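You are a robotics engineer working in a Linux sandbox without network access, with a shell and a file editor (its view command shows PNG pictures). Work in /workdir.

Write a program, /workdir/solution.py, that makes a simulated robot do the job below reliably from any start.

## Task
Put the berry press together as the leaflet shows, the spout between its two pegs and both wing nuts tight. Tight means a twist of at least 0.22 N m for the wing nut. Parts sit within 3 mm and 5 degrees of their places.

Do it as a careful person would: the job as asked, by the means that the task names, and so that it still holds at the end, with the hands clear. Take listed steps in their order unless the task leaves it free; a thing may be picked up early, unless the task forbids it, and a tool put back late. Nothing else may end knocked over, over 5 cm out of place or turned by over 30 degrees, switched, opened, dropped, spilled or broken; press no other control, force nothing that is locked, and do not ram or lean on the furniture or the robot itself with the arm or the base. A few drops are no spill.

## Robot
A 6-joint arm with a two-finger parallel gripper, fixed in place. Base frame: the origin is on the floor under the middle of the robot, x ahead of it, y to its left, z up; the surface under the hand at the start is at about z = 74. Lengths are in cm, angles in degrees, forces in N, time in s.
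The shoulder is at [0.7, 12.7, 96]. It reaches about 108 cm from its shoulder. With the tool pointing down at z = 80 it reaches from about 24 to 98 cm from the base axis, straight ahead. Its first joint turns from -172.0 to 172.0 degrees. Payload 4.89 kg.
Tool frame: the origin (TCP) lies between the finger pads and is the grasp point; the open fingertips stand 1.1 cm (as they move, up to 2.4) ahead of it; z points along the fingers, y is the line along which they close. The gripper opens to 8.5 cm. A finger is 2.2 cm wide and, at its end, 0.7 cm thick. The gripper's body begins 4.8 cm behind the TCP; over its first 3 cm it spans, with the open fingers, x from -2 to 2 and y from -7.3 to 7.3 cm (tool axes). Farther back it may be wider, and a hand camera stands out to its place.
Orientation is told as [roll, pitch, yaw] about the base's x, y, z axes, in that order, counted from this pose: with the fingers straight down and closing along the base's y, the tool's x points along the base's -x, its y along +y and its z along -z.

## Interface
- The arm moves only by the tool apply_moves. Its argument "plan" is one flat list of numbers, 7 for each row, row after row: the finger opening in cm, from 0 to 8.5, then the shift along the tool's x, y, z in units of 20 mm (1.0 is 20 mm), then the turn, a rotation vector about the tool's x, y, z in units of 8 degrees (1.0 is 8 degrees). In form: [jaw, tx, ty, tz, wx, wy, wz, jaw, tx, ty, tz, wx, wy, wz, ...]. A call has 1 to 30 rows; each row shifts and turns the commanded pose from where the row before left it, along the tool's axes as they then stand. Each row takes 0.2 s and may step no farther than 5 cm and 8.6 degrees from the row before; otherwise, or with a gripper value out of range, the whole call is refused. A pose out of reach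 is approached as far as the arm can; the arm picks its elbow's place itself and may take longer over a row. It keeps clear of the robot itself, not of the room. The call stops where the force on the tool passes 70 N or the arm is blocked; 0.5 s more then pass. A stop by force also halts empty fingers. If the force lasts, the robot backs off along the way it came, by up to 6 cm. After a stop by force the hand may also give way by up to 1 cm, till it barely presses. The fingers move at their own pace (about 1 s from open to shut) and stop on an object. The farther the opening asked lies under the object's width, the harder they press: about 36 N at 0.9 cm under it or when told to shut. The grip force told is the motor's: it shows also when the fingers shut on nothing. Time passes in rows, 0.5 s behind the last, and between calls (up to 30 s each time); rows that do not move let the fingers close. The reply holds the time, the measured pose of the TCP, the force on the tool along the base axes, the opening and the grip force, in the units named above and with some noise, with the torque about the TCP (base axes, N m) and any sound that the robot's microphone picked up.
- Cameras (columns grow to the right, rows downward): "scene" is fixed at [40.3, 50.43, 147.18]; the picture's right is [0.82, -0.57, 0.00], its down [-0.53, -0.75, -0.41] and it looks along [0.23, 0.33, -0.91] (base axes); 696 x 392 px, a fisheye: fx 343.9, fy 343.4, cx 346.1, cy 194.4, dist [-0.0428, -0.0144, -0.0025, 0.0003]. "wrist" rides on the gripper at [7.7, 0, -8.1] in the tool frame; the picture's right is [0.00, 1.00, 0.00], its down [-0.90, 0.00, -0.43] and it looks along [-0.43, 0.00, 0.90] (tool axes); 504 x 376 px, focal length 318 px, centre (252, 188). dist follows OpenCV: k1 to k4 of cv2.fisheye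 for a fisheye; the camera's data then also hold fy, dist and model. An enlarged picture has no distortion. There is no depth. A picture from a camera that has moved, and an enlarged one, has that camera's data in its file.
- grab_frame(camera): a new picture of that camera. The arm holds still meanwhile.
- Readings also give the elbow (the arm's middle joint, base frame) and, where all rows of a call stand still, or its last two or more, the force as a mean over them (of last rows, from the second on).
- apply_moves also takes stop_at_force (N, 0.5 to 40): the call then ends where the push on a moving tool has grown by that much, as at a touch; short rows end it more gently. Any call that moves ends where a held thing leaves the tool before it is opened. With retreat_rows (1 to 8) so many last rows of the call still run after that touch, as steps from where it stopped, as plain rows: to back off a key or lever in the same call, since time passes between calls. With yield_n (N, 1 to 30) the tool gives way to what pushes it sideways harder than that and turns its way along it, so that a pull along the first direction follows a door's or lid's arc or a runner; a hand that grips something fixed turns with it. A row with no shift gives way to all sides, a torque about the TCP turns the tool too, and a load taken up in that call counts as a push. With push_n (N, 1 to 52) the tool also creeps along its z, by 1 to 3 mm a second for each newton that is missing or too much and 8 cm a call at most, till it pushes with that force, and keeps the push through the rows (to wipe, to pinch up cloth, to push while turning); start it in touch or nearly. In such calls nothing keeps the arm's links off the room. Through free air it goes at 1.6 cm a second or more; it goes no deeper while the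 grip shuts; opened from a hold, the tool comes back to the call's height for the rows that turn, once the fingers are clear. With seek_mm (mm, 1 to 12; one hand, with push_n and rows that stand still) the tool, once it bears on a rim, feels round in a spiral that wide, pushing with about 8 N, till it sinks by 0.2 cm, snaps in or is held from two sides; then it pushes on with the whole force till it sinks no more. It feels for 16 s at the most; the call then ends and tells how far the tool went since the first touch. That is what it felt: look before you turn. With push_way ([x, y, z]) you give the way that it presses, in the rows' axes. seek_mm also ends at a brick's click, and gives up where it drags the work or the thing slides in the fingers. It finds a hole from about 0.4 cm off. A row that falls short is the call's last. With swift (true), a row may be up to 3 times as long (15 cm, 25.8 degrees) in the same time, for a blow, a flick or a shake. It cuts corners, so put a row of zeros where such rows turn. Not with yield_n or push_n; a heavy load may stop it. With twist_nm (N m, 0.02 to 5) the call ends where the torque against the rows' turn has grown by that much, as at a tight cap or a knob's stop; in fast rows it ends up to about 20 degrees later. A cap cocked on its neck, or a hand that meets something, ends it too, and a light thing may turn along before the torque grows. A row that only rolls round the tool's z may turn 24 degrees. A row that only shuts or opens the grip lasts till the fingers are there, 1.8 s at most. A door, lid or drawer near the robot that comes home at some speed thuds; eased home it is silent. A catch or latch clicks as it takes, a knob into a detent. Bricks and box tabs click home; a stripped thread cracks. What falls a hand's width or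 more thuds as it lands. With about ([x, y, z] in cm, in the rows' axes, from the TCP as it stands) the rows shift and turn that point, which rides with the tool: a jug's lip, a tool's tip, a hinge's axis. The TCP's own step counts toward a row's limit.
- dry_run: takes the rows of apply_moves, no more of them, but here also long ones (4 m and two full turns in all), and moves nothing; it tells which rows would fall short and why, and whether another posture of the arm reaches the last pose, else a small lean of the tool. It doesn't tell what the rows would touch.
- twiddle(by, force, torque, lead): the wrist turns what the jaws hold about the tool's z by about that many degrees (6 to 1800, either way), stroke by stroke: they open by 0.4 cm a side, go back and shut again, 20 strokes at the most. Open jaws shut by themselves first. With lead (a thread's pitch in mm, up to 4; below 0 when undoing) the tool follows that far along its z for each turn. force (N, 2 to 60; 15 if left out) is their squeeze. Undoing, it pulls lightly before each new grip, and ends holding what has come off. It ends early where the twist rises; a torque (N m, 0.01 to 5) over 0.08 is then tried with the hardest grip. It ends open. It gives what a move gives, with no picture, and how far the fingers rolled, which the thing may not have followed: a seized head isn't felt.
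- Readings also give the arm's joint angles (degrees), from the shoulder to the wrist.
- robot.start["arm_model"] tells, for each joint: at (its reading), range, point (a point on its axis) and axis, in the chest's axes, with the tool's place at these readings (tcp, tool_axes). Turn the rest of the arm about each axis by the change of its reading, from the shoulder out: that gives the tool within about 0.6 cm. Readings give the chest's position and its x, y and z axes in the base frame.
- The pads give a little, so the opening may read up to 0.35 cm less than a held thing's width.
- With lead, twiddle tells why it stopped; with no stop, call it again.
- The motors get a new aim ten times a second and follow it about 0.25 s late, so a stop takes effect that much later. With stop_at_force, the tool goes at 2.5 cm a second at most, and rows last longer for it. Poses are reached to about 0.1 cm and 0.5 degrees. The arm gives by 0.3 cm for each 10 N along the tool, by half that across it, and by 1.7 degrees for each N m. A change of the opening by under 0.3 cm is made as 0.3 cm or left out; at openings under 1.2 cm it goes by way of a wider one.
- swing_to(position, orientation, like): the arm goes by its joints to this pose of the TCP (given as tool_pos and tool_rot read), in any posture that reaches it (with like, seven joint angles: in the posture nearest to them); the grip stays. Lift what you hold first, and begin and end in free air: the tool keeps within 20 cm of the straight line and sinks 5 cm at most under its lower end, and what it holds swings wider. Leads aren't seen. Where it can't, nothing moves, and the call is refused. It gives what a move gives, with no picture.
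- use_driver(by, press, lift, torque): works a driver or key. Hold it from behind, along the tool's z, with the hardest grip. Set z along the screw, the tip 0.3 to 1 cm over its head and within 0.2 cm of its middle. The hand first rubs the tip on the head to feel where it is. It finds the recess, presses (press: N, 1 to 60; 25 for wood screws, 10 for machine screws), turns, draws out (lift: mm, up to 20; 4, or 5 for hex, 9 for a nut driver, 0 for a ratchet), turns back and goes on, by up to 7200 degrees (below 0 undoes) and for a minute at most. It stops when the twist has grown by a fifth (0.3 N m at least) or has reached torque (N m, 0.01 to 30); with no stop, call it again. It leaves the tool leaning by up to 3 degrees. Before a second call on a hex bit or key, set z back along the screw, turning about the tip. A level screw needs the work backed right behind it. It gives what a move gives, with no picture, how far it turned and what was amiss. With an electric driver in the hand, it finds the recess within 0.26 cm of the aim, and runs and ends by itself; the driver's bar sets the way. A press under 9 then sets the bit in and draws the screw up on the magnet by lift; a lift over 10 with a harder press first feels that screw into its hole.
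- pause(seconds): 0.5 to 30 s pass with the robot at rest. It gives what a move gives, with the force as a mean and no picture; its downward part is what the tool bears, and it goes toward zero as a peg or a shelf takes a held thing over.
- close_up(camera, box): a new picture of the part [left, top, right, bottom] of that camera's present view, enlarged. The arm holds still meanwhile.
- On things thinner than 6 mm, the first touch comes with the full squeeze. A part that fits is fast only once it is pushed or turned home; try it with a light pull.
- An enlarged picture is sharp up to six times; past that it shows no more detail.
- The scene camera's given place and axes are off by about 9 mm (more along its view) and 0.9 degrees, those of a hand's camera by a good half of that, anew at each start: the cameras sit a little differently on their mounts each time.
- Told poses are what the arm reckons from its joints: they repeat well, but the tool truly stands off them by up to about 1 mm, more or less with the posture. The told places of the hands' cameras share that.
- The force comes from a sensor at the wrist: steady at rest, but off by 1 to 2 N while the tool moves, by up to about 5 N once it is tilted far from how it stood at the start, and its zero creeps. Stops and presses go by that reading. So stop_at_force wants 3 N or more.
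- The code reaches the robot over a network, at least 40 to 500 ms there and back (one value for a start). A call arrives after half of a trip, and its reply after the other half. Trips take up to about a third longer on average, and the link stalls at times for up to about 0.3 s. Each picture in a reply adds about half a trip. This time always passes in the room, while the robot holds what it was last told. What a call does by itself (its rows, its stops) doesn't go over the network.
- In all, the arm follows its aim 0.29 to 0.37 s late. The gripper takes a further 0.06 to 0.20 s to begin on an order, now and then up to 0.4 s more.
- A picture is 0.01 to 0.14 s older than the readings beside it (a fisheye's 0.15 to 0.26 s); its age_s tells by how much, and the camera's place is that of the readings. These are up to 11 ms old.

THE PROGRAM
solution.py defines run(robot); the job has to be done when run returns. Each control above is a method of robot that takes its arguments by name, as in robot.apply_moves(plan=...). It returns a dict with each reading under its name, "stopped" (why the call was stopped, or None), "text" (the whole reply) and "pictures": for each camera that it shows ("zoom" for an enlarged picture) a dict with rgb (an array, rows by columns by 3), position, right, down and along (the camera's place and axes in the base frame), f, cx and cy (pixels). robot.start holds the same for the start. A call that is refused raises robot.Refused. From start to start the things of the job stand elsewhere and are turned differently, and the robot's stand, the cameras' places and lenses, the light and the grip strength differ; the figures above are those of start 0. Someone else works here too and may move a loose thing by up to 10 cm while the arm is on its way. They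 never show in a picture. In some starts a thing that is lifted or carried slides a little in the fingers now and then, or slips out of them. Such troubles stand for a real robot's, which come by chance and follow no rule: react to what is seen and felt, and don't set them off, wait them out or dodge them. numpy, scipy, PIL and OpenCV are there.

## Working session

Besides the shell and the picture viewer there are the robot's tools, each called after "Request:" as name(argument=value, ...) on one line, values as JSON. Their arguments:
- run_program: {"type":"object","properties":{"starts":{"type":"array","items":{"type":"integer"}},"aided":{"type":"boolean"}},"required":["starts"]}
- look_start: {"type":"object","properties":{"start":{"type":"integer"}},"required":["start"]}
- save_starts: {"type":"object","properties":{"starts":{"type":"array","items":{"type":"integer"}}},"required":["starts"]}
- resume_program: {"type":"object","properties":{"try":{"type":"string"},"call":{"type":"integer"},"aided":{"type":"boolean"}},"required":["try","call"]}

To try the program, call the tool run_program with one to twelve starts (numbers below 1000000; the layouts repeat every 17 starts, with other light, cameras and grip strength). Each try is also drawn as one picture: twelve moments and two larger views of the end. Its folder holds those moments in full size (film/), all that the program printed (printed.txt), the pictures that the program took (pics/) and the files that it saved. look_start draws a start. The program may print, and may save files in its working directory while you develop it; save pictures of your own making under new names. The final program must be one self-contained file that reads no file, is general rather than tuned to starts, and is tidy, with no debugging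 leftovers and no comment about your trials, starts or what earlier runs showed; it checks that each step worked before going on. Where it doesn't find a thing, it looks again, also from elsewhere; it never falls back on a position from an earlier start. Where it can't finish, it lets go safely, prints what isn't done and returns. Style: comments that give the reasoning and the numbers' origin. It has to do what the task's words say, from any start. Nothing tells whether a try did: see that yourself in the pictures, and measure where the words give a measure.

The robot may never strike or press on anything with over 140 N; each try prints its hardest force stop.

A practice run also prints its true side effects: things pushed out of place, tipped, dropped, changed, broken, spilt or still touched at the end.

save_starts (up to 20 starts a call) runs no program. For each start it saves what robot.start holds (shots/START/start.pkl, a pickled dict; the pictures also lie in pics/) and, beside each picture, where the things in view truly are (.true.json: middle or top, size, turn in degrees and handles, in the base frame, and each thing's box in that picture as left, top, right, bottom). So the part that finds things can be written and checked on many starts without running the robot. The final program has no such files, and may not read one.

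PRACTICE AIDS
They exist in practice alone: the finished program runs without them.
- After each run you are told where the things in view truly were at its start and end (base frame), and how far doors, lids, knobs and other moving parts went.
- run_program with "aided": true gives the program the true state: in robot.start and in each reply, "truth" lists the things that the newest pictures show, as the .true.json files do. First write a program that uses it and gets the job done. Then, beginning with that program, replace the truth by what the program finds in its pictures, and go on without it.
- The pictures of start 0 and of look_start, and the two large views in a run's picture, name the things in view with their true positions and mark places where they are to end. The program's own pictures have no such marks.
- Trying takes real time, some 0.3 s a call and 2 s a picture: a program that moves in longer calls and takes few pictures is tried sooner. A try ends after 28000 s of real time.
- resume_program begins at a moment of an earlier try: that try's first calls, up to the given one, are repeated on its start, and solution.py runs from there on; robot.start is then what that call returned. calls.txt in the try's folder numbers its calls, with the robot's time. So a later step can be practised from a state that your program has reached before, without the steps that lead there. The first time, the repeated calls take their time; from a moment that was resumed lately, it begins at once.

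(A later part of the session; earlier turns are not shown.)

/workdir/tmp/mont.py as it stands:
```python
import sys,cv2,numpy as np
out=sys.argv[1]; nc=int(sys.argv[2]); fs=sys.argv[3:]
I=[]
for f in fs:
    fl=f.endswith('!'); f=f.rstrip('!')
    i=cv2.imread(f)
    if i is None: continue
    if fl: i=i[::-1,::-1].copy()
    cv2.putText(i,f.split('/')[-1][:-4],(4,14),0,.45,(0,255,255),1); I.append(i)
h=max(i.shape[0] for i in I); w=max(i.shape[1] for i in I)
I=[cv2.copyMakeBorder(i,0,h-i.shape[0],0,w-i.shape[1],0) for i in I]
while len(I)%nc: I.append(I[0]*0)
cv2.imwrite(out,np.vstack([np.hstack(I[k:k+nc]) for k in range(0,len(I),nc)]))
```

View /workdir/tmp/m1.png

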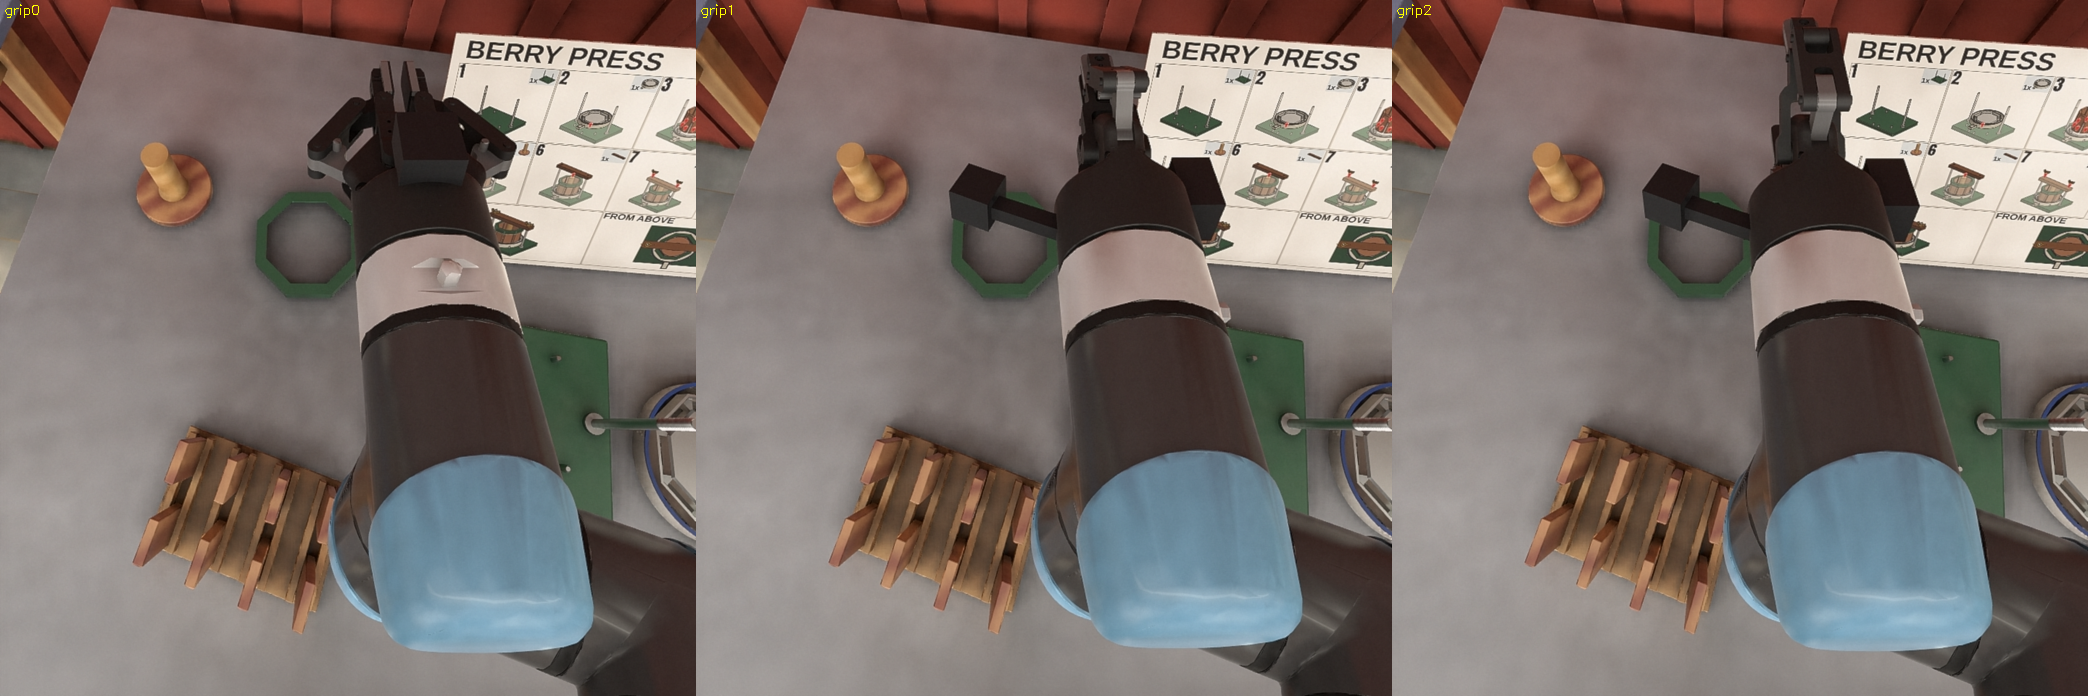

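```bash
cd /workdir
cat > lib1.py <<'E'
import numpy as np, cv2, pickle
from scipy.spatial.transform import Rotation as Rot
R0=np.diag([-1.,1.,-1.])
def rv(v): return Rot.from_rotvec(np.asarray(v,float),degrees=True).as_matrix()
def logr(R): return Rot.from_matrix(R).as_rotvec(degrees=True)
def rmat(rpy): return Rot.from_euler('xyz',rpy,degrees=True).as_matrix()@R0
def down(yaw,pitch=0,roll=0): return rmat([roll,pitch,yaw])
def wrap(a,p=360.): return (a+p/2)%p-p/2
def split(R):
    z=R[:,2]; ax=np.cross([0,0,-1.],z); s=np.linalg.norm(ax)
    t=ax/s*np.degrees(np.arctan2(s,-z[2])) if s>1e-9 else np.zeros(3)
    M=rv(-t)@R@R0
    return t,np.degrees(np.arctan2(M[1,0],M[0,0]))
def join(t,yaw): return rv(t)@rv([0,0,yaw])@R0
class Arm:
    def __init__(s,robot):
        s.r=robot; s.last=robot.start; s.jaw=8.5; s.sync(); s.k=0
    def sync(s): s.cp,s.cR=s.p,s.R
    @property
    def p(s): return np.array(s.last['tool_pos'],float)
    @property
    def R(s): return rmat(s.last['tool_rot'])
    def bearing(s,p,R):
        w=p-R[:,2]*24; d=w[:2]-[6,0]
        return np.degrees(np.arctan2(d[1],d[0])-np.arcsin(min(1,13.7/np.linalg.norm(d))))
    def path(s,p1,R1,step=4.5,ang=8.):
        p0,Ra=s.cp,s.cR
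        t0,y0=split(Ra); t1,y1=split(R1)
        q=s.last['joint angles']; y0=q[0]-q[6]+wrap(y0-q[0]+q[6])
        b=s.bearing(p1,R1); y1=b+wrap(y1-b)
        n=int(max(1,np.ceil(np.linalg.norm(p1-p0)/step),np.ceil(np.hypot(np.linalg.norm(t1-t0),y1-y0)/ang)))
        return [(p0+(p1-p0)*u,join(t0+(t1-t0)*u,y0+(y1-y0)*u)) for u in np.arange(1,n+1)/n]
    def rows(s,path):
        p,R=s.cp,s.cR; out=[]
        for p1,R1 in path:
            out+=[s.jaw,*(R.T@(p1-p)/2),*(logr(R.T@R1)/8)]; p,R=p1,R1
        return [float(v) for v in out]
    def go(s,p,R=None,jaw=None,step=4.5,ang=8.,hold=0,**kw):
        if jaw is not None: s.jaw=jaw
        path=s.path(np.array(p,float),s.cR if R is None else R,step,ang)
        path+=[path[-1]]*hold
        for i in range(0,len(path),30):
            s.last=s.r.apply_moves(plan=s.rows(path[i:i+30]),**kw)
            s.cp,s.cR=path[i:i+30][-1]
            if s.last['stopped'] or 'out of reach' in s.last['text']:
                print('STOP',s.last['stopped'],[l for l in s.last['text'].split('\n') if 'reach' in l]); s.sync(); return False
        return True
    def err(s): return np.round(s.p-s.cp,2),np.round(logr(s.R@s.cR.T),2)
    def snap(s,name,box=None,cam='wrist'):
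        r=s.r.grab_frame(camera=cam) if box is None else s.r.close_up(camera=cam,box=box)
        pic=r['pictures'][cam if box is None else 'zoom']
        cv2.imwrite(name+'.png',pic['rgb'][:,:,::-1])
        r['arm']={k:v for k,v in s.last.items() if k not in('pictures',)}
        pickle.dump(r,open(name+'.pkl','wb'))
        return r
def campose(target,dist,R,up=0):
    along=R@rv([0,up,0])@np.array([-0.43,0,0.903])
    c=np.array(target)-along*dist
    return c-R@np.array([7.7,0,-8.1]),R
def proj(pic,P):
    d=np.array(P,float)-pic['position']
    z=d@pic['along']
    return np.array([pic['cx']+pic['f']*(d@pic['right'])/z,pic['cy']+pic['f']*(d@pic['down'])/z])
def zoom(a,name,pic,t,rad):
    u=proj(pic,t); w=rad*318/np.linalg.norm(np.array(t)-pic['position'])
    a.snap(name,[int(np.clip(u[0]-w,0,480)),int(np.clip(u[1]-w*.75,0,350)),int(np.clip(u[0]+w,20,504)),int(np.clip(u[1]+w*.75,20,376))])
E
cat lib1.py > solution.py; cat >> solution.py <<'E'
def look(a,name,t,dist,yaw,pitch,rad,up=0,safe=100):
    p,R=campose(t,dist,down(yaw,pitch),up)
    z=max(a.cp[2],p[2],safe)
    ok=a.go([*a.cp[:2],z]) and a.go([*p[:2],z],R) and a.go(p,R)
    e=a.err(); a.last=a.r.pause(seconds=1)
    print(name,np.round(p,1),*e,*a.err())
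    if not ok: return
    r=a.snap(name); pic=r['pictures']['wrist']
    if rad: zoom(a,name+'z',pic,t,rad)
def run(robot):
    a=Arm(robot)
    a.go([42,30,112])
    B=[58.7,39.6,78]
    for i,(yaw,pit,d) in enumerate([(45,0,40),(135,0,40),(-45,0,40),(-125,0,40),(0,15,38),(90,15,38),(45,25,36),(45,-20,44),(-45,-20,44),(135,-20,44),(45,0,50)]):
        look(a,f'base{i}',B,d,yaw,pit,15)
    for i,(yaw,pit,d) in enumerate([(45,25,30),(0,0,30),(-45,0,30),(-100,0,30),(45,-25,32)]):
        look(a,f'pan{i}',[73.4,20.1,76],d,yaw,pit,10)
    for i,(yaw,pit,d) in enumerate([(45,10,26),(0,0,28),(130,0,28),(60,-35,30),(100,-40,30)]):
        look(a,f'hoop{i}',[52.4,67.5,75.5],d,yaw,pit,9)
    for i,(yaw,pit,d) in enumerate([(60,0,32),(130,0,32),(100,-35,32)]):
        look(a,f'ram{i}',[42.1,84,80],d,yaw,pit,10)
    for i,(yaw,pit,d) in enumerate([(36,25,32),(126,10,32),(-54,0,32),(-120,-10,32)]):
        look(a,f'holder{i}',[30,46.7,80],d,yaw,pit,13)
    for i,(yaw,pit,d) in enumerate([(0,25,20),(45,0,20),(-45,0,20),(45,-40,22)]):
        look(a,f'nut{i}',[64.5,-2.7,75.2],d,yaw,pit,4)
    for i,(yaw,pit,d) in enumerate([(-45,0,30),(0,-10,30),(40,-10,34)]):
        look(a,f'beam{i}',[92.5,17.3,75.1],d,yaw,pit,15)
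    a.go([*a.cp[:2],100]);a.go([55,5,100],down(0))
    for j in (8.5,6,4,2.2,1.0,0):
        a.go(a.cp,jaw=j,hold=5); print(j,a.last['finger_gap']); a.snap(f'jaw{j}')
E
```

```text
(no output)
```

Request:
run_program(starts=[0])

```text
start 0: the program ran to its end; ended at 313 s after 217 calls; force stops 1, the hardest at 102 N; side effects: none; picture: runs/006_start0/film.png
truly, at the start (base frame, cm): juice pan middle [73.4, 20.1, 75.4], turned -43.0 degrees; press stave middle [22.8, 50.7, 80.3], turned 36.0 degrees; press stave middle [25.8, 46.7, 80.3], turned 36.0 degrees; press stave middle [28.8, 42.7, 80.3], turned 36.0 degrees; press stave middle [31.8, 38.6, 80.3], turned 36.0 degrees; press stave middle [28.3, 54.7, 80.3], turned 36.0 degrees; press stave middle [31.3, 50.7, 80.3], turned 36.0 degrees; press stave middle [34.2, 46.7, 80.3], turned 36.0 degrees; press stave middle [37.2, 42.7, 80.3], turned 36.0 degrees; basket hoop middle [52.4, 67.5, 75.1], turned -126.0 degrees; press ram middle [42.1, 84.0, 80.0], turned 45.0 degrees; press beam middle [92.5, 17.3, 75.1], turned 43.0 degrees; wing nut middle [64.5, -2.7, 75.2], turned 135.0 degrees; wing nut middle [90.7, 5.1, 75.2], turned 18.0 degrees; berry press base middle [58.7, 39.6, 84.8], turned -45.0 degrees; stave holder middle [30.0, 46.7, 75.4], turned -54.0 degrees
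truly, at the end (base frame, cm): juice pan middle [73.4, 20.1, 75.4], turned -43.0 degrees; press stave middle [22.8, 50.7, 80.3], turned 36.0 degrees; press stave middle [25.8, 46.7, 80.3], turned 36.0 degrees; press stave middle [28.8, 42.7, 80.3], turned 36.0 degrees; press stave middle [31.8, 38.6, 80.3], turned 36.0 degrees; press stave middle [28.3, 54.7, 80.3], turned 36.0 degrees; press stave middle [31.3, 50.7, 80.3], turned 36.0 degrees; press stave middle [34.2, 46.7, 80.3], turned 36.0 degrees; press stave middle [37.2, 42.7, 80.3], turned 36.0 degrees; basket hoop middle [52.4, 67.5, 75.1], turned -126.0 degrees; press ram middle [42.1, 84.0, 80.0], turned 45.0 degrees; press beam middle [92.5, 17.3, 75.1], turned 43.0 degrees; wing nut middle [64.5, -2.7, 75.2], turned 135.0 degrees; wing nut middle [90.7, 5.1, 75.2], turned 18.0 degrees; berry press base middle [58.7, 39.6, 84.8], turned -45.0 degrees
0.1   0.03] [-0.21  0.35 -0.1 ] [-0.09 -0.08  0.01] [-0.21  0.35 -0.1 ]
pan3 [74.3 25.2 95. ] [-0.06 -0.05  0.01] [-0.23  0.45  0.1 ] [-0.08 -0.05 -0.  ] [-0.23  0.45  0.1 ]
pan4 [63.3 10.  92.3] [-0.15 -0.07  0.12] [-0.29  0.42 -0.16] [-0.14 -0.06  0.07] [-0.29  0.42 -0.26]
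hoop0 [51.9 67.  91.2] [-0.03 -0.11 -0.06] [-0.14  0.28 -0.02] [-0.04 -0.12 -0.06] [-0.07  0.21 -0.02]
hoop1 [48.1 67.5 92.7] [-0.08 -0.07 -0.04] [-0.1  0.1  0. ] [-0.09 -0.08 -0.04] [-0.1  0.1  0. ]
hoop2 [55.2 64.2 92.7] [-0.04 -0.06  0.02] [-0.06  0.08 -0.  ] [-0.06 -0.06 -0.01] [-0.06  0.08 -0.  ]
hoop3 [44.8 54.4 88.1] [-0.14 -0.03  0.01] [-0.05  0.31  0.07] [-0.15 -0.02  0.03] [-0.05  0.31  0.07]
STOP stopped in row 3: the force on the tool passed its limit at 102 N (the readings are from after the stop); the commanded pose is now the measured one []
hoop4 [55.2 51.6 86.7] [0. 0. 0.] [0. 0. 0.] [0.03 0.06 0.27] [ 1.1  -0.63  0.17]
ram0 [ 39.1  78.8 100.8] [-0.28 -0.25  0.46] [ 1.03 -0.82  0.4 ] [-0.28 -0.25  0.46] [ 1.03 -0.82  0.4 ]
STOP None ['out of reach, approached as far as the arm can: row 9 (row 9: joint 3 at its end (1 is at the shoulder); short by 0.9 cm and 8.0 degrees)']
ram1 [ 46.   79.4 100.8] [0. 0. 0.] [0. 0. 0.] [-0.01  0.   -0.01] [-0.05  0.08 -0.1 ]
ram2 [45.  67.4 93.6] [ 0.03 -0.03  0.04] [-0.03  0.16  0.11] [ 0.02 -0.03  0.05] [-0.13  0.14  0.11]
holder0 [ 32.7  48.6 101.4] [0.01 0.01 0.1 ] [-0.28 -0.08  0.03] [0.01 0.01 0.1 ] [-0.28 -0.08  0.03]
holder1 [ 31.4  44.8 101.5] [ 0.   -0.04  0.07] [-0.14  0.02 -0.22] [ 0.   -0.04  0.07] [-0.14  0.02 -0.22]
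holder2 [ 26.4  51.6 100.8] [ 0.04 -0.04  0.11] [-0.08 -0.06 -0.  ] [ 0.04 -0.04  0.11] [-0.08 -0.06 -0.  ]
holder3 [34.8 55.  99.4] [-0.03  0.    0.11] [-0.21  0.23  0.28] [-0.03  0.    0.11] [-0.21  0.23  0.28]
nut0 [67.9 -2.7 84.6] [0.05 0.03 0.11] [0. 0. 0.] [0.03 0.04 0.14] [ 0.  -0.1  0. ]
nut1 [63.9 -3.3 85.2] [ 0.01 -0.02  0.1 ] [0.07 0.21 0.2 ] [-0.   -0.    0.13] [-0.    0.14  0.2 ]
nut2 [63.9 -2.1 85.2] [-0.02 -0.05  0.09] [0.07 0.07 0.2 ] [-0.03 -0.04  0.1 ] [0.07 0.07 0.2 ]
nut3 [58.2 -9.  83.1] [-0.01  0.03  0.18] [ 0.07 -0.07 -0.1 ] [0.   0.02 0.18] [ 0.   0.  -0.2]
beam0 [88.8 21.  94.1] [-0.01  0.03  0.09] [-0.28 -0.    0.1 ] [-0.01  0.03  0.09] [-0.28 -0.    0.1 ]
beam1 [84.1 17.3 92.9] [0.01 0.02 0.09] [ 0.  -0.   0.2] [-0.    0.02  0.08] [ 0.  -0.   0.2]
beam2 [84.3 10.4 96.2] [0.04 0.   0.14] [0.  0.  0.1] [0.03 0.01 0.11] [-0.06  0.08  0.1 ]
8.5 8.53
6 6.03
4 4.05
2.2 2.24
1.0 1.04
0 0.0
```

```bash
cd /workdir/runs/006_start0; head -16 printed.txt; python3 ../../tmp/mont.py ../../tmp/m1.png 3 nut{0..3}z.png hoop3z.png pan4z.png jaw8.5.png jaw2.2.png jaw0.png
```

```text
base0 [ 52.   32.9 106. ] [ 0.04 -0.   -0.02] [ 0.14 -0.   -0.2 ] [ 0.03 -0.   -0.  ] [ 0.21 -0.07 -0.2 ]
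base1 [ 65.4  32.9 106. ] [-0.03  0.01 -0.04] [-0.14  0.   -0.1 ] [-0.03  0.01 -0.05] [-0.14  0.   -0.1 ]
base2 [ 52.   46.3 106. ] [0.02 0.01 0.02] [-0.07 -0.07 -0.2 ] [0.02 0.01 0.01] [-0.07 -0.07 -0.2 ]
base3 [ 64.1  47.4 106. ] [ 0.03 -0.03  0.01] [-0.16  0.11  0.1 ] [ 0.03 -0.03 -0.  ] [-0.16  0.11  0.1 ]
base4 [ 57.1  39.6 105.6] [-0.01  0.06 -0.07] [ 0.1   0.1  -0.13] [-0.02  0.06 -0.06] [ 0.1   0.1  -0.13]
base5 [ 58.7  38.  105.6] [-0.03 -0.01 -0.05] [-0.   -0.19 -0.15] [-0.03 -0.01 -0.05] [-0.   -0.19 -0.15]
base6 [ 61.   41.9 103.4] [ 0.02 -0.02 -0.01] [0.06 0.06 0.16] [ 0.02 -0.02  0.  ] [ 0.13 -0.01  0.16]
base7 [ 43.6  24.5 103.9] [ 0.02  0.06 -0.06] [ 0.28 -0.15  0.03] [ 0.02  0.06 -0.06] [ 0.28 -0.15  0.03]
base8 [ 43.6  54.7 103.9] [ 0.01 -0.01  0.01] [ 0.34 -0.06 -0.1 ] [ 0.01 -0.01  0.01] [ 0.34 -0.06 -0.1 ]
base9 [ 73.8  24.5 103.9] [ 0.   -0.01 -0.04] [0.   0.14 0.03] [-0.01 -0.01 -0.04] [ 0.    0.14 -0.07]
base10 [ 48.9  29.8 115. ] [ 0.01 -0.03 -0.01] [0.14 0.   0.  ] [ 0.01 -0.03 -0.01] [0.14 0.   0.  ]
STOP None ['out of reach, approached as far as the arm can: row 7 (row 7: joint 3 at its end (1 is at the shoulder); short by 3.0 cm and 3.0 degrees)']
pan0 [75.7 22.4 95.4] [0. 0. 0.] [0. 0. 0.] [-0.02  0.01  0.01] [ 0.  -0.   0.1]
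pan1 [68.2 20.1 95. ] [-0.1  -0.01 -0.01] [-0.2  0.4 -0.2] [-0.11  0.   -0.  ] [-0.1  0.3 -0.2]
pan2 [69.7 23.8 95. ] [-0.06 -0.1   0.03] [-0.21  0.35 -0.1 ] [-0.09 -0.08  0.01] [-0.21  0.35 -0.1 ]
pan3 [74.3 25.2 95. ] [-0.06 -0.05  0.01] [-0.23  0.45  0.1 ] [-0.08 -0.05 -0.  ] [-0.23  0.45  0.1 ]
```

View /workdir/tmp/m1.png

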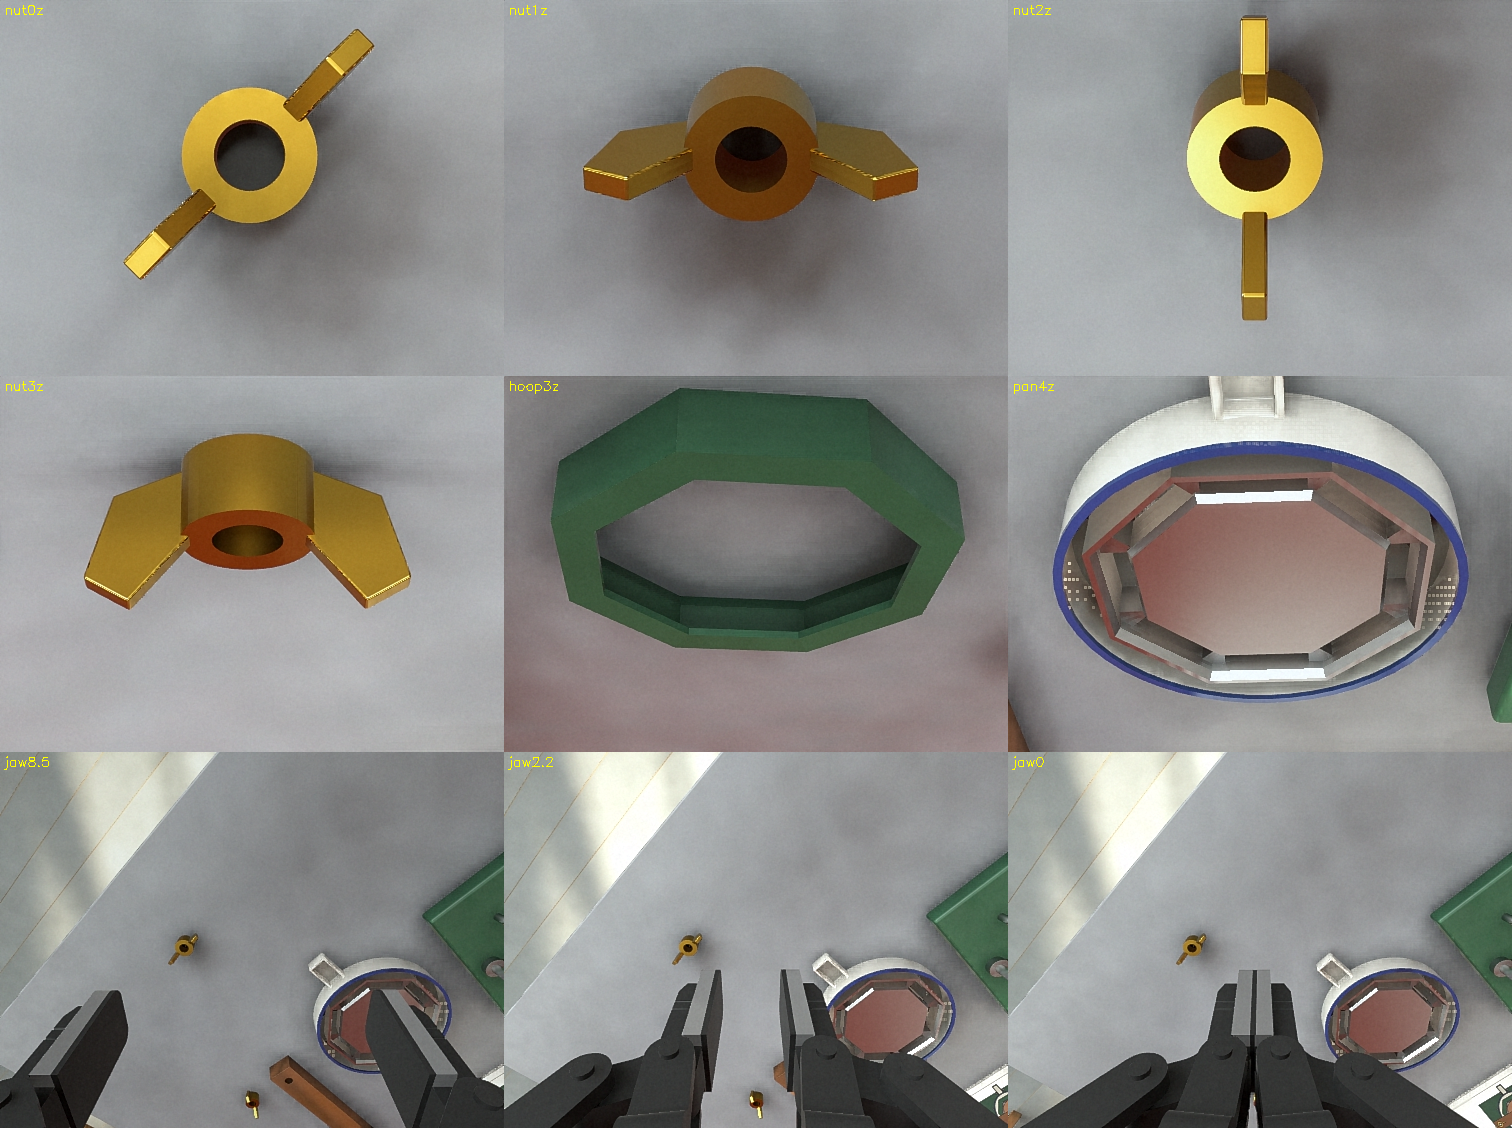

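```bash
cd /workdir; cat > tmp/ba.py <<'E'
import sys,glob,pickle,cv2,numpy as np
from scipy.optimize import least_squares
from scipy.sparse import lil_matrix
from scipy.spatial.transform import Rotation as Rot
fs=sorted(f for f in glob.glob('runs/006_start0/*.pkl') if not f.endswith('z.pkl') and 'jaw' not in f)
V=[]
sift=cv2.SIFT_create(contrastThreshold=0.02)
for f in fs:
    p=pickle.load(open(f,'rb'))['pictures']['wrist']
    g=cv2.cvtColor(p['rgb'],cv2.COLOR_RGB2GRAY)
    m=np.full(g.shape,255,np.uint8); m[225:,:135]=0; m[225:,360:]=0
    k,d=sift.detectAndCompute(g,m)
    R=np.stack([p['right'],p['down'],p['along']],1); u,_,vt=np.linalg.svd(R); R=u@vt
    V.append(dict(n=f.split('/')[-1],R=R,p=p['position'],f=p['f'],uv=np.array([x.pt for x in k])-0.25+0.5,d=d))
def rays(v,uv,c):
    R=v['R']@Rot.from_rotvec(c[:3],degrees=True).as_matrix(); p=v['p']+v['R']@c[3:6]
    x=(uv-[252,188])/(v['f']*(1+c[6])); x=x*(1+c[7]*(x**2).sum(1,keepdims=True))
    d=np.c_[x,np.ones(len(x))]@R.T
    return p,d/np.linalg.norm(d,axis=1,keepdims=True)
M=[]
bf=cv2.BFMatcher()
for i in range(len(V)):
  for j in range(i):
    m=[a for a,b in bf.knnMatch(V[i]['d'],V[j]['d'],2) if a.distance<0.7*b.distance]
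    if len(m)<8: continue
    M.append((i,j,V[i]['uv'][[a.queryIdx for a in m]],V[j]['uv'][[a.trainIdx for a in m]]))
def res(c,M,full=False):
    o=[]
    for i,j,a,b in M:
        p,d=rays(V[i],a,c); q,e=rays(V[j],b,c)
        n=np.cross(d,e); s=np.linalg.norm(n,axis=1); 
        o.append(n@(q-p)/np.maximum(s,.1))
    return o if full else np.concatenate(o)
c=np.zeros(8)
for th in (1.5,.6,.25,.15):
    r=res(c,M,True); M2=[(i,j,a[abs(x)<th],b[abs(x)<th]) for (i,j,a,b),x in zip(M,r) if (abs(x)<th).sum()>6]
    s=least_squares(res,c,args=(M2,),loss='soft_l1',f_scale=th/4); c=s.x
    print(len(M2),len(s.fun),np.round(c,3),s.fun.std())
s6=least_squares(lambda c:res(np.r_[c,0,0],M2),c[:6],loss='soft_l1',f_scale=.04); print(np.round(s6.x,3),s6.fun.std())
for (i,j,a,b),x in zip(M2,res(np.r_[s6.x,0,0],M2,True)):
    if len(x)>50: print(V[i]['n'],V[j]['n'],len(x),round(np.median(x),3),round(x.std(),3))
E
python3 tmp/ba.py
```

```text
57 961 [-0.144  0.02   0.266 -0.034  0.399  0.378  0.01   0.028] 0.29674490324176456
51 856 [ 0.117 -0.177  0.222  0.124  0.59   0.554  0.002  0.008] 0.11746539933872868
49 794 [ 0.126 -0.145  0.179  0.098  0.587  0.463  0.003  0.005] 0.07200219859555675
45 726 [ 0.16  -0.128  0.202  0.081  0.608  0.422  0.003  0.002] 0.05574493063615081
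[ 0.199 -0.14   0.22   0.09   0.635  0.496] 0.05611864805720652
base10.pkl base0.pkl 56 0.01 0.053
```

```bash
cd /workdir; cat > tmp/ortho.py <<'E'
import pickle,cv2,numpy as np
from scipy.spatial.transform import Rotation as Rot
C=np.array([0.199,-0.14,0.22,0.09,0.635,0.496])
def load(f,c=None):
    c=C if c is None else c
    r=pickle.load(open(f,'rb')); p=list(r['pictures'].values())[0]
    R=np.stack([p['right'],p['down'],p['along']],1); u,_,vt=np.linalg.svd(R); R=u@vt
    return dict(rgb=p['rgb'],R=R@Rot.from_rotvec(c[:3],degrees=True).as_matrix(),p=p['position']+R@c[3:6],f=p['f'],c=np.array([p['cx'],p['cy']]))
def pr(v,P):
    q=(P-v['p'])@v['R']; return q[...,:2]/q[...,2:]*v['f']+v['c']-.5
def plane(v,o,ex,ey,w,h,s,grid=1):
    X,Y=np.meshgrid(np.arange(-w*s,w*s)/s,-np.arange(-h*s,h*s)/s)
    P=np.array(o)+X[...,None]*np.array(ex)+Y[...,None]*np.array(ey)
    u=pr(v,P).astype(np.float32)
    im=cv2.remap(v['rgb'][:,:,::-1],u[...,0],u[...,1],cv2.INTER_CUBIC); o2=im.copy()
    for k in np.arange(-int(w),int(w)+1,grid):
        cv2.line(o2,(int((k+w)*s),0),(int((k+w)*s),9999),(0,255,255),1); cv2.putText(im,f'{k:g}',(int((k+w)*s)+2,10),0,.35,(0,255,255))
    for k in np.arange(-int(h),int(h)+1,grid):
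        cv2.line(o2,(0,int((h-k)*s)),(9999,int((h-k)*s)),(0,255,255),1); cv2.putText(im,f'{k:g}',(2,int((h-k)*s)-2),0,.35,(0,255,255))
    return cv2.addWeighted(im,.8,o2,.2,0)
def ax(y): y=np.radians(y); return np.array([np.cos(y),np.sin(y),0]),np.array([-np.sin(y),np.cos(y),0])
if __name__=='__main__':
    D='runs/006_start0/'
    a=plane(load(D+'base6z.pkl'),[58.7,39.6,76],*ax(-45),13.5,10.5,30)
    b=plane(load(D+'pan0z.pkl'),[73.4+1.8*np.sin(np.radians(43)),20.1+1.8*np.cos(np.radians(43)),76.8],*ax(-43),13.5,10.5,30)
    cv2.imwrite('tmp/m1.png',np.hstack([a,b]))
E
python3 tmp/ortho.py
```

```text
Traceback (most recent call last):
  File "/workdir/tmp/ortho.py", line 25, in <module>
    b=plane(load(D+'pan0z.pkl'),[73.4+1.8*np.sin(np.radians(43)),20.1+1.8*np.cos(np.radians(43)),76.8],*ax(-43),13.5,10.5,30)
            ~~~~^^^^^^^^^^^^^^^
  File "/workdir/tmp/ortho.py", line 6, in load
    r=pickle.load(open(f,'rb')); p=list(r['pictures'].values())[0]
                  ~~~~^^^^^^^^
FileNotFoundError: [Errno 2] No such file or directory: 'runs/006_start0/pan0z.pkl'
```

View /workdir/tmp/m1.png

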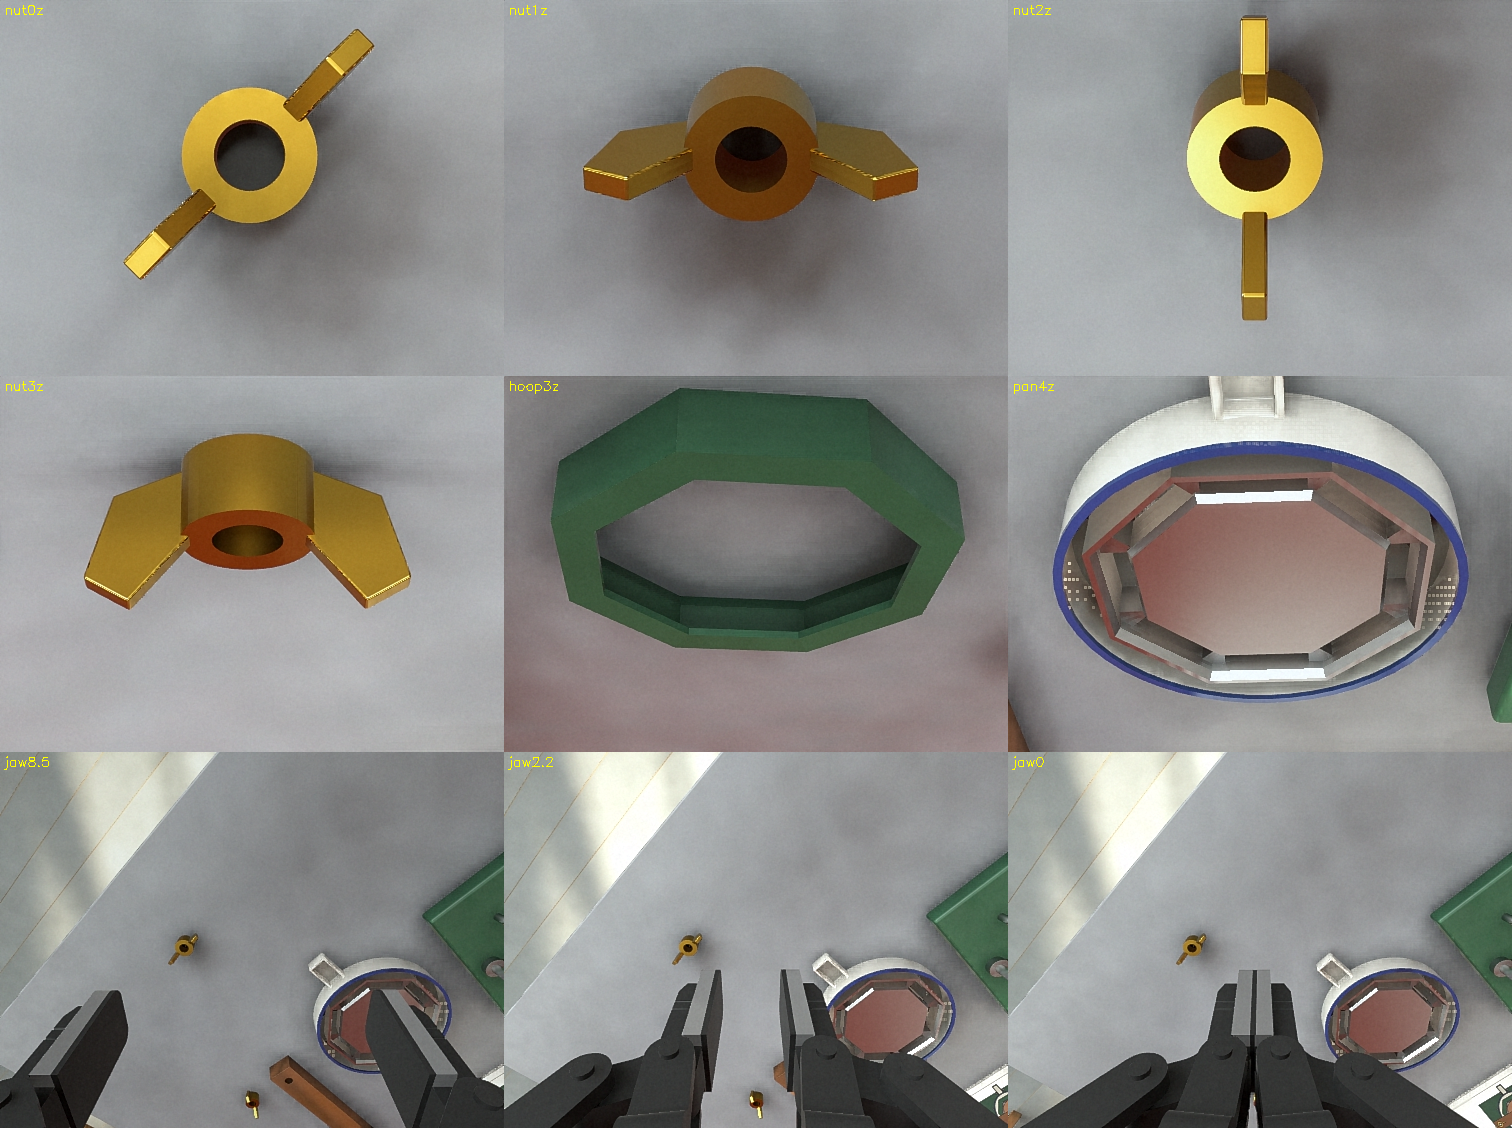

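```bash
cd /workdir; sed -i "s#load(D+'pan0z.pkl')#load('runs/003_start0/pan_topz.pkl')#" tmp/ortho.py; python3 tmp/ortho.py
```

```text
(no output)
```

View /workdir/tmp/m1.png

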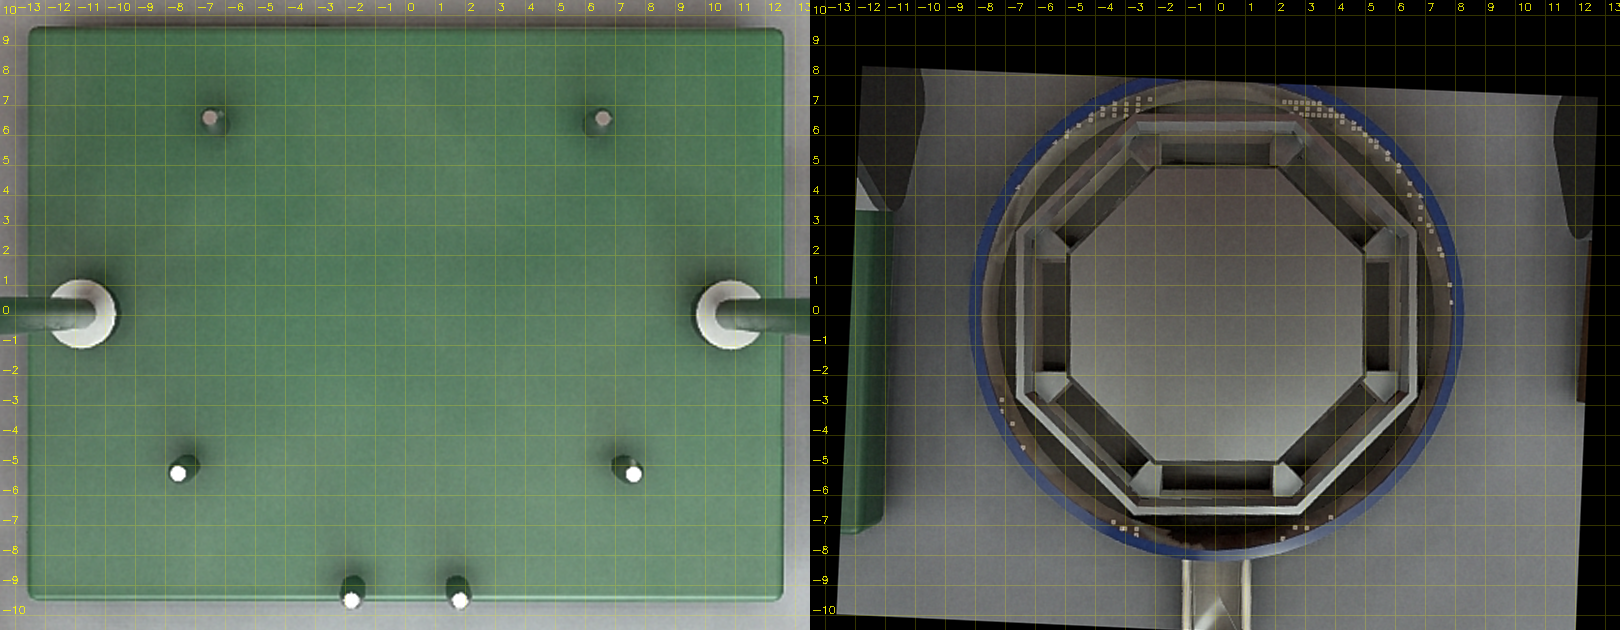

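```bash
cd /workdir; cat > tmp/fitdims.py <<'E'
import sys,glob,pickle,cv2,numpy as np
from scipy.optimize import least_squares
from scipy.ndimage import map_coordinates, gaussian_filter1d
from scipy.spatial.transform import Rotation as Rot
def rv(v): return Rot.from_rotvec(np.asarray(v,float),degrees=True).as_matrix()
def load(f):
    r=pickle.load(open(f,'rb')); p=list(r['pictures'].values())[0]
    R=np.stack([p['right'],p['down'],p['along']],1); u,_,vt=np.linalg.svd(R); R=u@vt
    return dict(n=f.split('/')[-1][:-4],rgb=p['rgb'],im=p['rgb'].astype(np.float32),R=R,p=np.array(p['position']),f=p['f'],c=np.array([p['cx'],p['cy']]))
def cam(v,c): return v['R']@rv(c[:3]),v['p']+v['R']@c[3:6]
def pr(v,c,P):
    R,p=cam(v,c); q=(P-p)@R; return q[...,:2]/q[...,2:]*v['f']*(1+(c[6] if len(c)>6 else 0))+v['c']-.5
Z=np.array([0,0,1.])
def unit(a): return a/np.linalg.norm(a,axis=-1,keepdims=True)
# every edge: (name,P,T,n1,n2,r,mode)
def line(name,a,b,n1,n2,r=0,mode='sil',n=8):
    a,b=np.array(a,float),np.array(b,float); u=(np.arange(n)+1.)/(n+1)
    o=np.ones((n,1)); return (name,a+u[:,None]*(b-a),o*unit(b-a),o*np.array(n1),o*np.array(n2),r,mode)
def circ(name,x,y,z,rad,up=1,out=1,r=0,mode='sil',n=32):
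    t=np.arange(n)*2*np.pi/n; e=np.c_[np.cos(t),np.sin(t),0*t]
    return (name,[x,y,z]+rad*e,np.cross(Z,e),e*out,np.ones((n,1))*Z*up,r,mode)
def octa(name,z,ap,up=1,out=1,mode='sil',half=None,n=6):
    E=[]
    for k in range(8):
        e=np.array([np.cos(k*np.pi/4),np.sin(k*np.pi/4),0]); t=np.cross(Z,e); h=half or ap*.414
        E.append(line(name,e*ap+Z*z-t*h,e*ap+Z*z+t*h,e*out,Z*up,0,mode,n))
    return E
def tube(name,x,y,z0,z1,rad,n=8):
    return [line(name,[x,y,z0],[x,y,z1],[0,0,0],[0,0,0],rad*s,'tube',n) for s in(1,-1)]
def box(name,c,h,r=0,mode='sil',n=10):
    E=[];I=np.eye(3);c=np.array(c,float);h=np.array(h,float)
    for i in range(3):
        j,k=(i+1)%3,(i+2)%3
        for s in(1,-1):
            for t in(1,-1):
                m=c+s*h[j]*I[j]+t*h[k]*I[k]
                E.append(line(name+('v' if i==2 else 't' if m[2]>c[2] else 'b'),m-(h[i]-r)*I[i],m+(h[i]-r)*I[i],s*I[j],t*I[k],r,mode,int(np.clip(h[i]*2,2,n))))
    return E
def points(E,eye):
    P_,T_,ok_,nm=[],[],[],[]
    for name,P,T,n1,n2,r,mode in E:
        v=unit(eye-P); N=unit(np.cross(T,v))
        if mode=='tube': Q=P+r*N; ok=np.ones(len(P),bool)
        else:
            a,b=(n1*v).sum(1),(n2*v).sum(1)
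            N=N*np.sign((N*(n1+n2)).sum(1)+1e-12)[:,None]
            ok=(a*b<0) if mode=='sil' else (np.maximum(a,b)>.05)
            if mode=='crease': ok=np.minimum(a,b)>.05
            Q=P-r*(n1+n2)+r*N
        P_.append(Q);T_.append(T);ok_.append(ok);nm+=[name]*len(P)
    return np.vstack(P_),np.vstack(T_),np.concatenate(ok_),np.array(nm)
def search(v,u,n,L):
    s=np.arange(-L-2,L+2.01,.5); t=np.c_[-n[:,1],n[:,0]]
    prof=0
    for k in(-2,-1,0,1,2):
        q=u[:,None]+s[None,:,None]*n[:,None]+k*t[:,None]
        prof=prof+cv2.remap(v['im'],q[...,0].astype(np.float32),q[...,1].astype(np.float32),cv2.INTER_CUBIC)/5
    g=np.linalg.norm(gaussian_filter1d(prof,1.4,axis=1,order=1),axis=2)*2
    pk=np.zeros_like(g,bool); pk[:,4:-4]=(g[:,4:-4]>g[:,3:-5])&(g[:,4:-4]>=g[:,5:-3])
    sc=np.where(pk,g*np.exp(-.5*(s/(L*.7))**2),0); i=np.clip(sc.argmax(1),1,len(s)-2); r=np.arange(len(u))
    a,b,c=g[r,i-1],g[r,i],g[r,i+1]
    return s[i]+.25*(a-c)/np.minimum(a-2*b+c,-1e-6),np.where(pk[r,i],b,0)
def fit(jobs,X,free,Ls=(.35,.25,.15,.1,.08),show=None):
    """jobs: (view, fn(X)->(edges,(x,y,z,yaw)))"""
    def geo(v,fn,X):
        E,(x,y,z,yaw)=fn(X); c=np.array([X['c%d'%i] for i in range(7)]); R=rv([0,0,yaw]); o=np.array([x,y,z])
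        P,T,ok,nm=points(E,R.T@(cam(v,c)[1]-o)); P=P@R.T+o
        return c,P,T@R.T,ok,nm
    for L in Ls:
        M=[]
        for v,fn in jobs:
            c,P,T,ok,nm=geo(v,fn,X); u=pr(v,c,P); t=unit(pr(v,c,P+.01*T)-u); n=np.c_[-t[:,1],t[:,0]]
            sc=v['f']/np.median(np.linalg.norm(P-v['p'],axis=1))
            ok&=(u[:,0]>6)&(u[:,0]<497)&(u[:,1]>6)&(u[:,1]<369)
            d,g=search(v,u,n,max(1.5,round(L*sc))); ok&=g>4
            M.append((u+d[:,None]*n,n,ok,sc,nm))
        def res(x,full=False):
            Y=dict(X,**dict(zip(free,x))); o=[]
            for (v,fn),(q,n,ok,sc,nm) in zip(jobs,M):
                c,P,_,_,_=geo(v,fn,Y); o.append((((pr(v,c,P)-q)*n).sum(1)/sc)[ok])
            return o if full else np.concatenate(o+[(x-np.array([X[k] for k in free]))*.01])
        s=least_squares(res,[X[k] for k in free],loss='cauchy',f_scale=L/4,max_nfev=8); X=dict(X,**dict(zip(free,s.x)))
    print({k:round(float(X[k]),3) for k in free}); r=res(s.x,True)
    nm=np.concatenate([m[4][m[2]] for m in M]); ra=np.concatenate(r)
    print('  '.join(f'{k}:{(nm==k).sum()}/{np.median(abs(ra[nm==k])):.3f}' for k in sorted(set(nm))))
    print('  '.join(f"{v['n']}:{np.median(abs(x)):.3f}" for (v,_),x in zip(jobs,r)))
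    if show:
        I=[]
        for (v,fn),(q,n,ok,sc,nm) in list(zip(jobs,M)):
            if v['n'] not in show: continue
            c,P,_,vis,_=geo(v,fn,X); im=cv2.resize(v['rgb'][:,:,::-1],None,fx=1.5,fy=1.5,interpolation=cv2.INTER_CUBIC)
            for a in (pr(v,c,P)[vis]+.5)*1.5-.5: cv2.circle(im,tuple(int(t*16) for t in a),14,(0,0,255),-1,cv2.LINE_AA,4)
            I.append(im)
        while len(I)%2: I.append(I[0]*0)
        cv2.imwrite('tmp/m1.png',np.vstack([np.hstack(I[k:k+2]) for k in range(0,len(I),2)]))
    return X
def base(X):
    E=box('plate',[0,0,X['bh']/2],[X['bx'],X['by'],X['bh']/2],X['br'])
    for s in(1,-1):
        x=s*X['rx']
        E+=[circ('collar',x,0,X['ch'],X['cr'],mode='any',n=16)]+tube('rod',x,0,4,15,X['rr'])+tube('thread',x,0,17,21,X['tr'],4)+[circ('tip',x,0,X['th'],X['tipr'],mode='any',n=10)]
        for a,b in((X['p1x'],X['p1y']),(X['p2x'],X['p2y']),(X['p3x'],X['p3y'])):
            E+=[circ('peg',s*a,b,X['ph'],X['pr'],mode='any',n=8)]
    return E,(X['Bx'],X['By'],X['z'],X['Bw'])
def hoop(X):
    return octa('top',X['hh'],X['ho'])+octa('bot',0,X['ho2'],-1)+octa('in',X['hh'],X['hi'],1,-1),(X['Hx'],X['Hy'],X['z'],X['Hw'])
def pan(X):
    E=[circ('rimo',0,0,X['Ph'],X['Po'],n=48),circ('rimi',0,0,X['Ph'],X['Pi'],1,-1,n=48)]
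    E+=octa('oct',X['Oh'],X['Oo'])+octa('floor',X['Fh'],X['Fo'],mode='any',half=1.8)
    return E,(X['Px'],X['Py'],X['z'],X['Pw'])
X=dict(zip(['c%d'%i for i in range(7)],[0.199,-0.14,0.22,0.09,0.635,0.496,0]))
X.update(z=74,bh=2,bx=12.5,by=9.5,br=.25,rx=10.7,ch=2.6,cr=1.1,rr=.5,tr=.5,th=21.6,tipr=.35,p1x=6.25,p1y=6.25,p2x=7.2,p2y=-5.05,p3x=1.7,p3y=-9.05,ph=3.5,pr=.25,Bx=58.7,By=39.6,Bw=-45,
 hh=2.3,ho=6.65,ho2=6.65,hi=5.3,Hx=52.4,Hy=67.5,Hw=-126,Ph=2.8,Po=8.25,Pi=7.85,Oh=2.5,Oo=6.7,Fh=2.5,Fo=4.9,Px=74.63,Py=21.42,Pw=-43)
D='runs/006_start0/'
if __name__=='__main__':
    J=[(load(D+f'base{i}z.pkl'),base) for i in range(11)]
    X=fit(J,X,['c0','c1','c2','c3','c4','c5','Bx','By','Bw','bh'],(.4,.3,.2))
    X=fit(J,X,'c0 c1 c2 c3 c4 c5 Bx By Bw bh bx by br rx ch cr rr tr th tipr p1x p1y p2x p2y p3x p3y ph pr'.split(),(.25,.2,.15,.12),show=['base1z','base7z'])
    pickle.dump(X,open('tmp/X.pkl','wb'))
E
time python3 tmp/fitdims.py
```

```text
Traceback (most recent call last):
  File "/workdir/tmp/fitdims.py", line 117, in <module>
    X=fit(J,X,['c0','c1','c2','c3','c4','c5','Bx','By','Bw','bh'],(.4,.3,.2))
  File "/workdir/tmp/fitdims.py", line 82, in fit
    s=least_squares(res,[X[k] for k in free],loss='cauchy',f_scale=L/4,max_nfev=8); X=dict(X,**dict(zip(free,s.x)))
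  File "/workdir/tmp/fitdims.py", line 80, in res
    c,P,_,_,_=geo(v,fn,Y); o.append((((pr(v,c,P)-q)*n).sum(1)/sc)[ok])
                                       ~~~~~~~~~^~
ValueError: operands could not be broadcast together with shapes (240,2) (236,2) 

real	0m0.656s
user	0m0.755s
sys	0m0.069s
```

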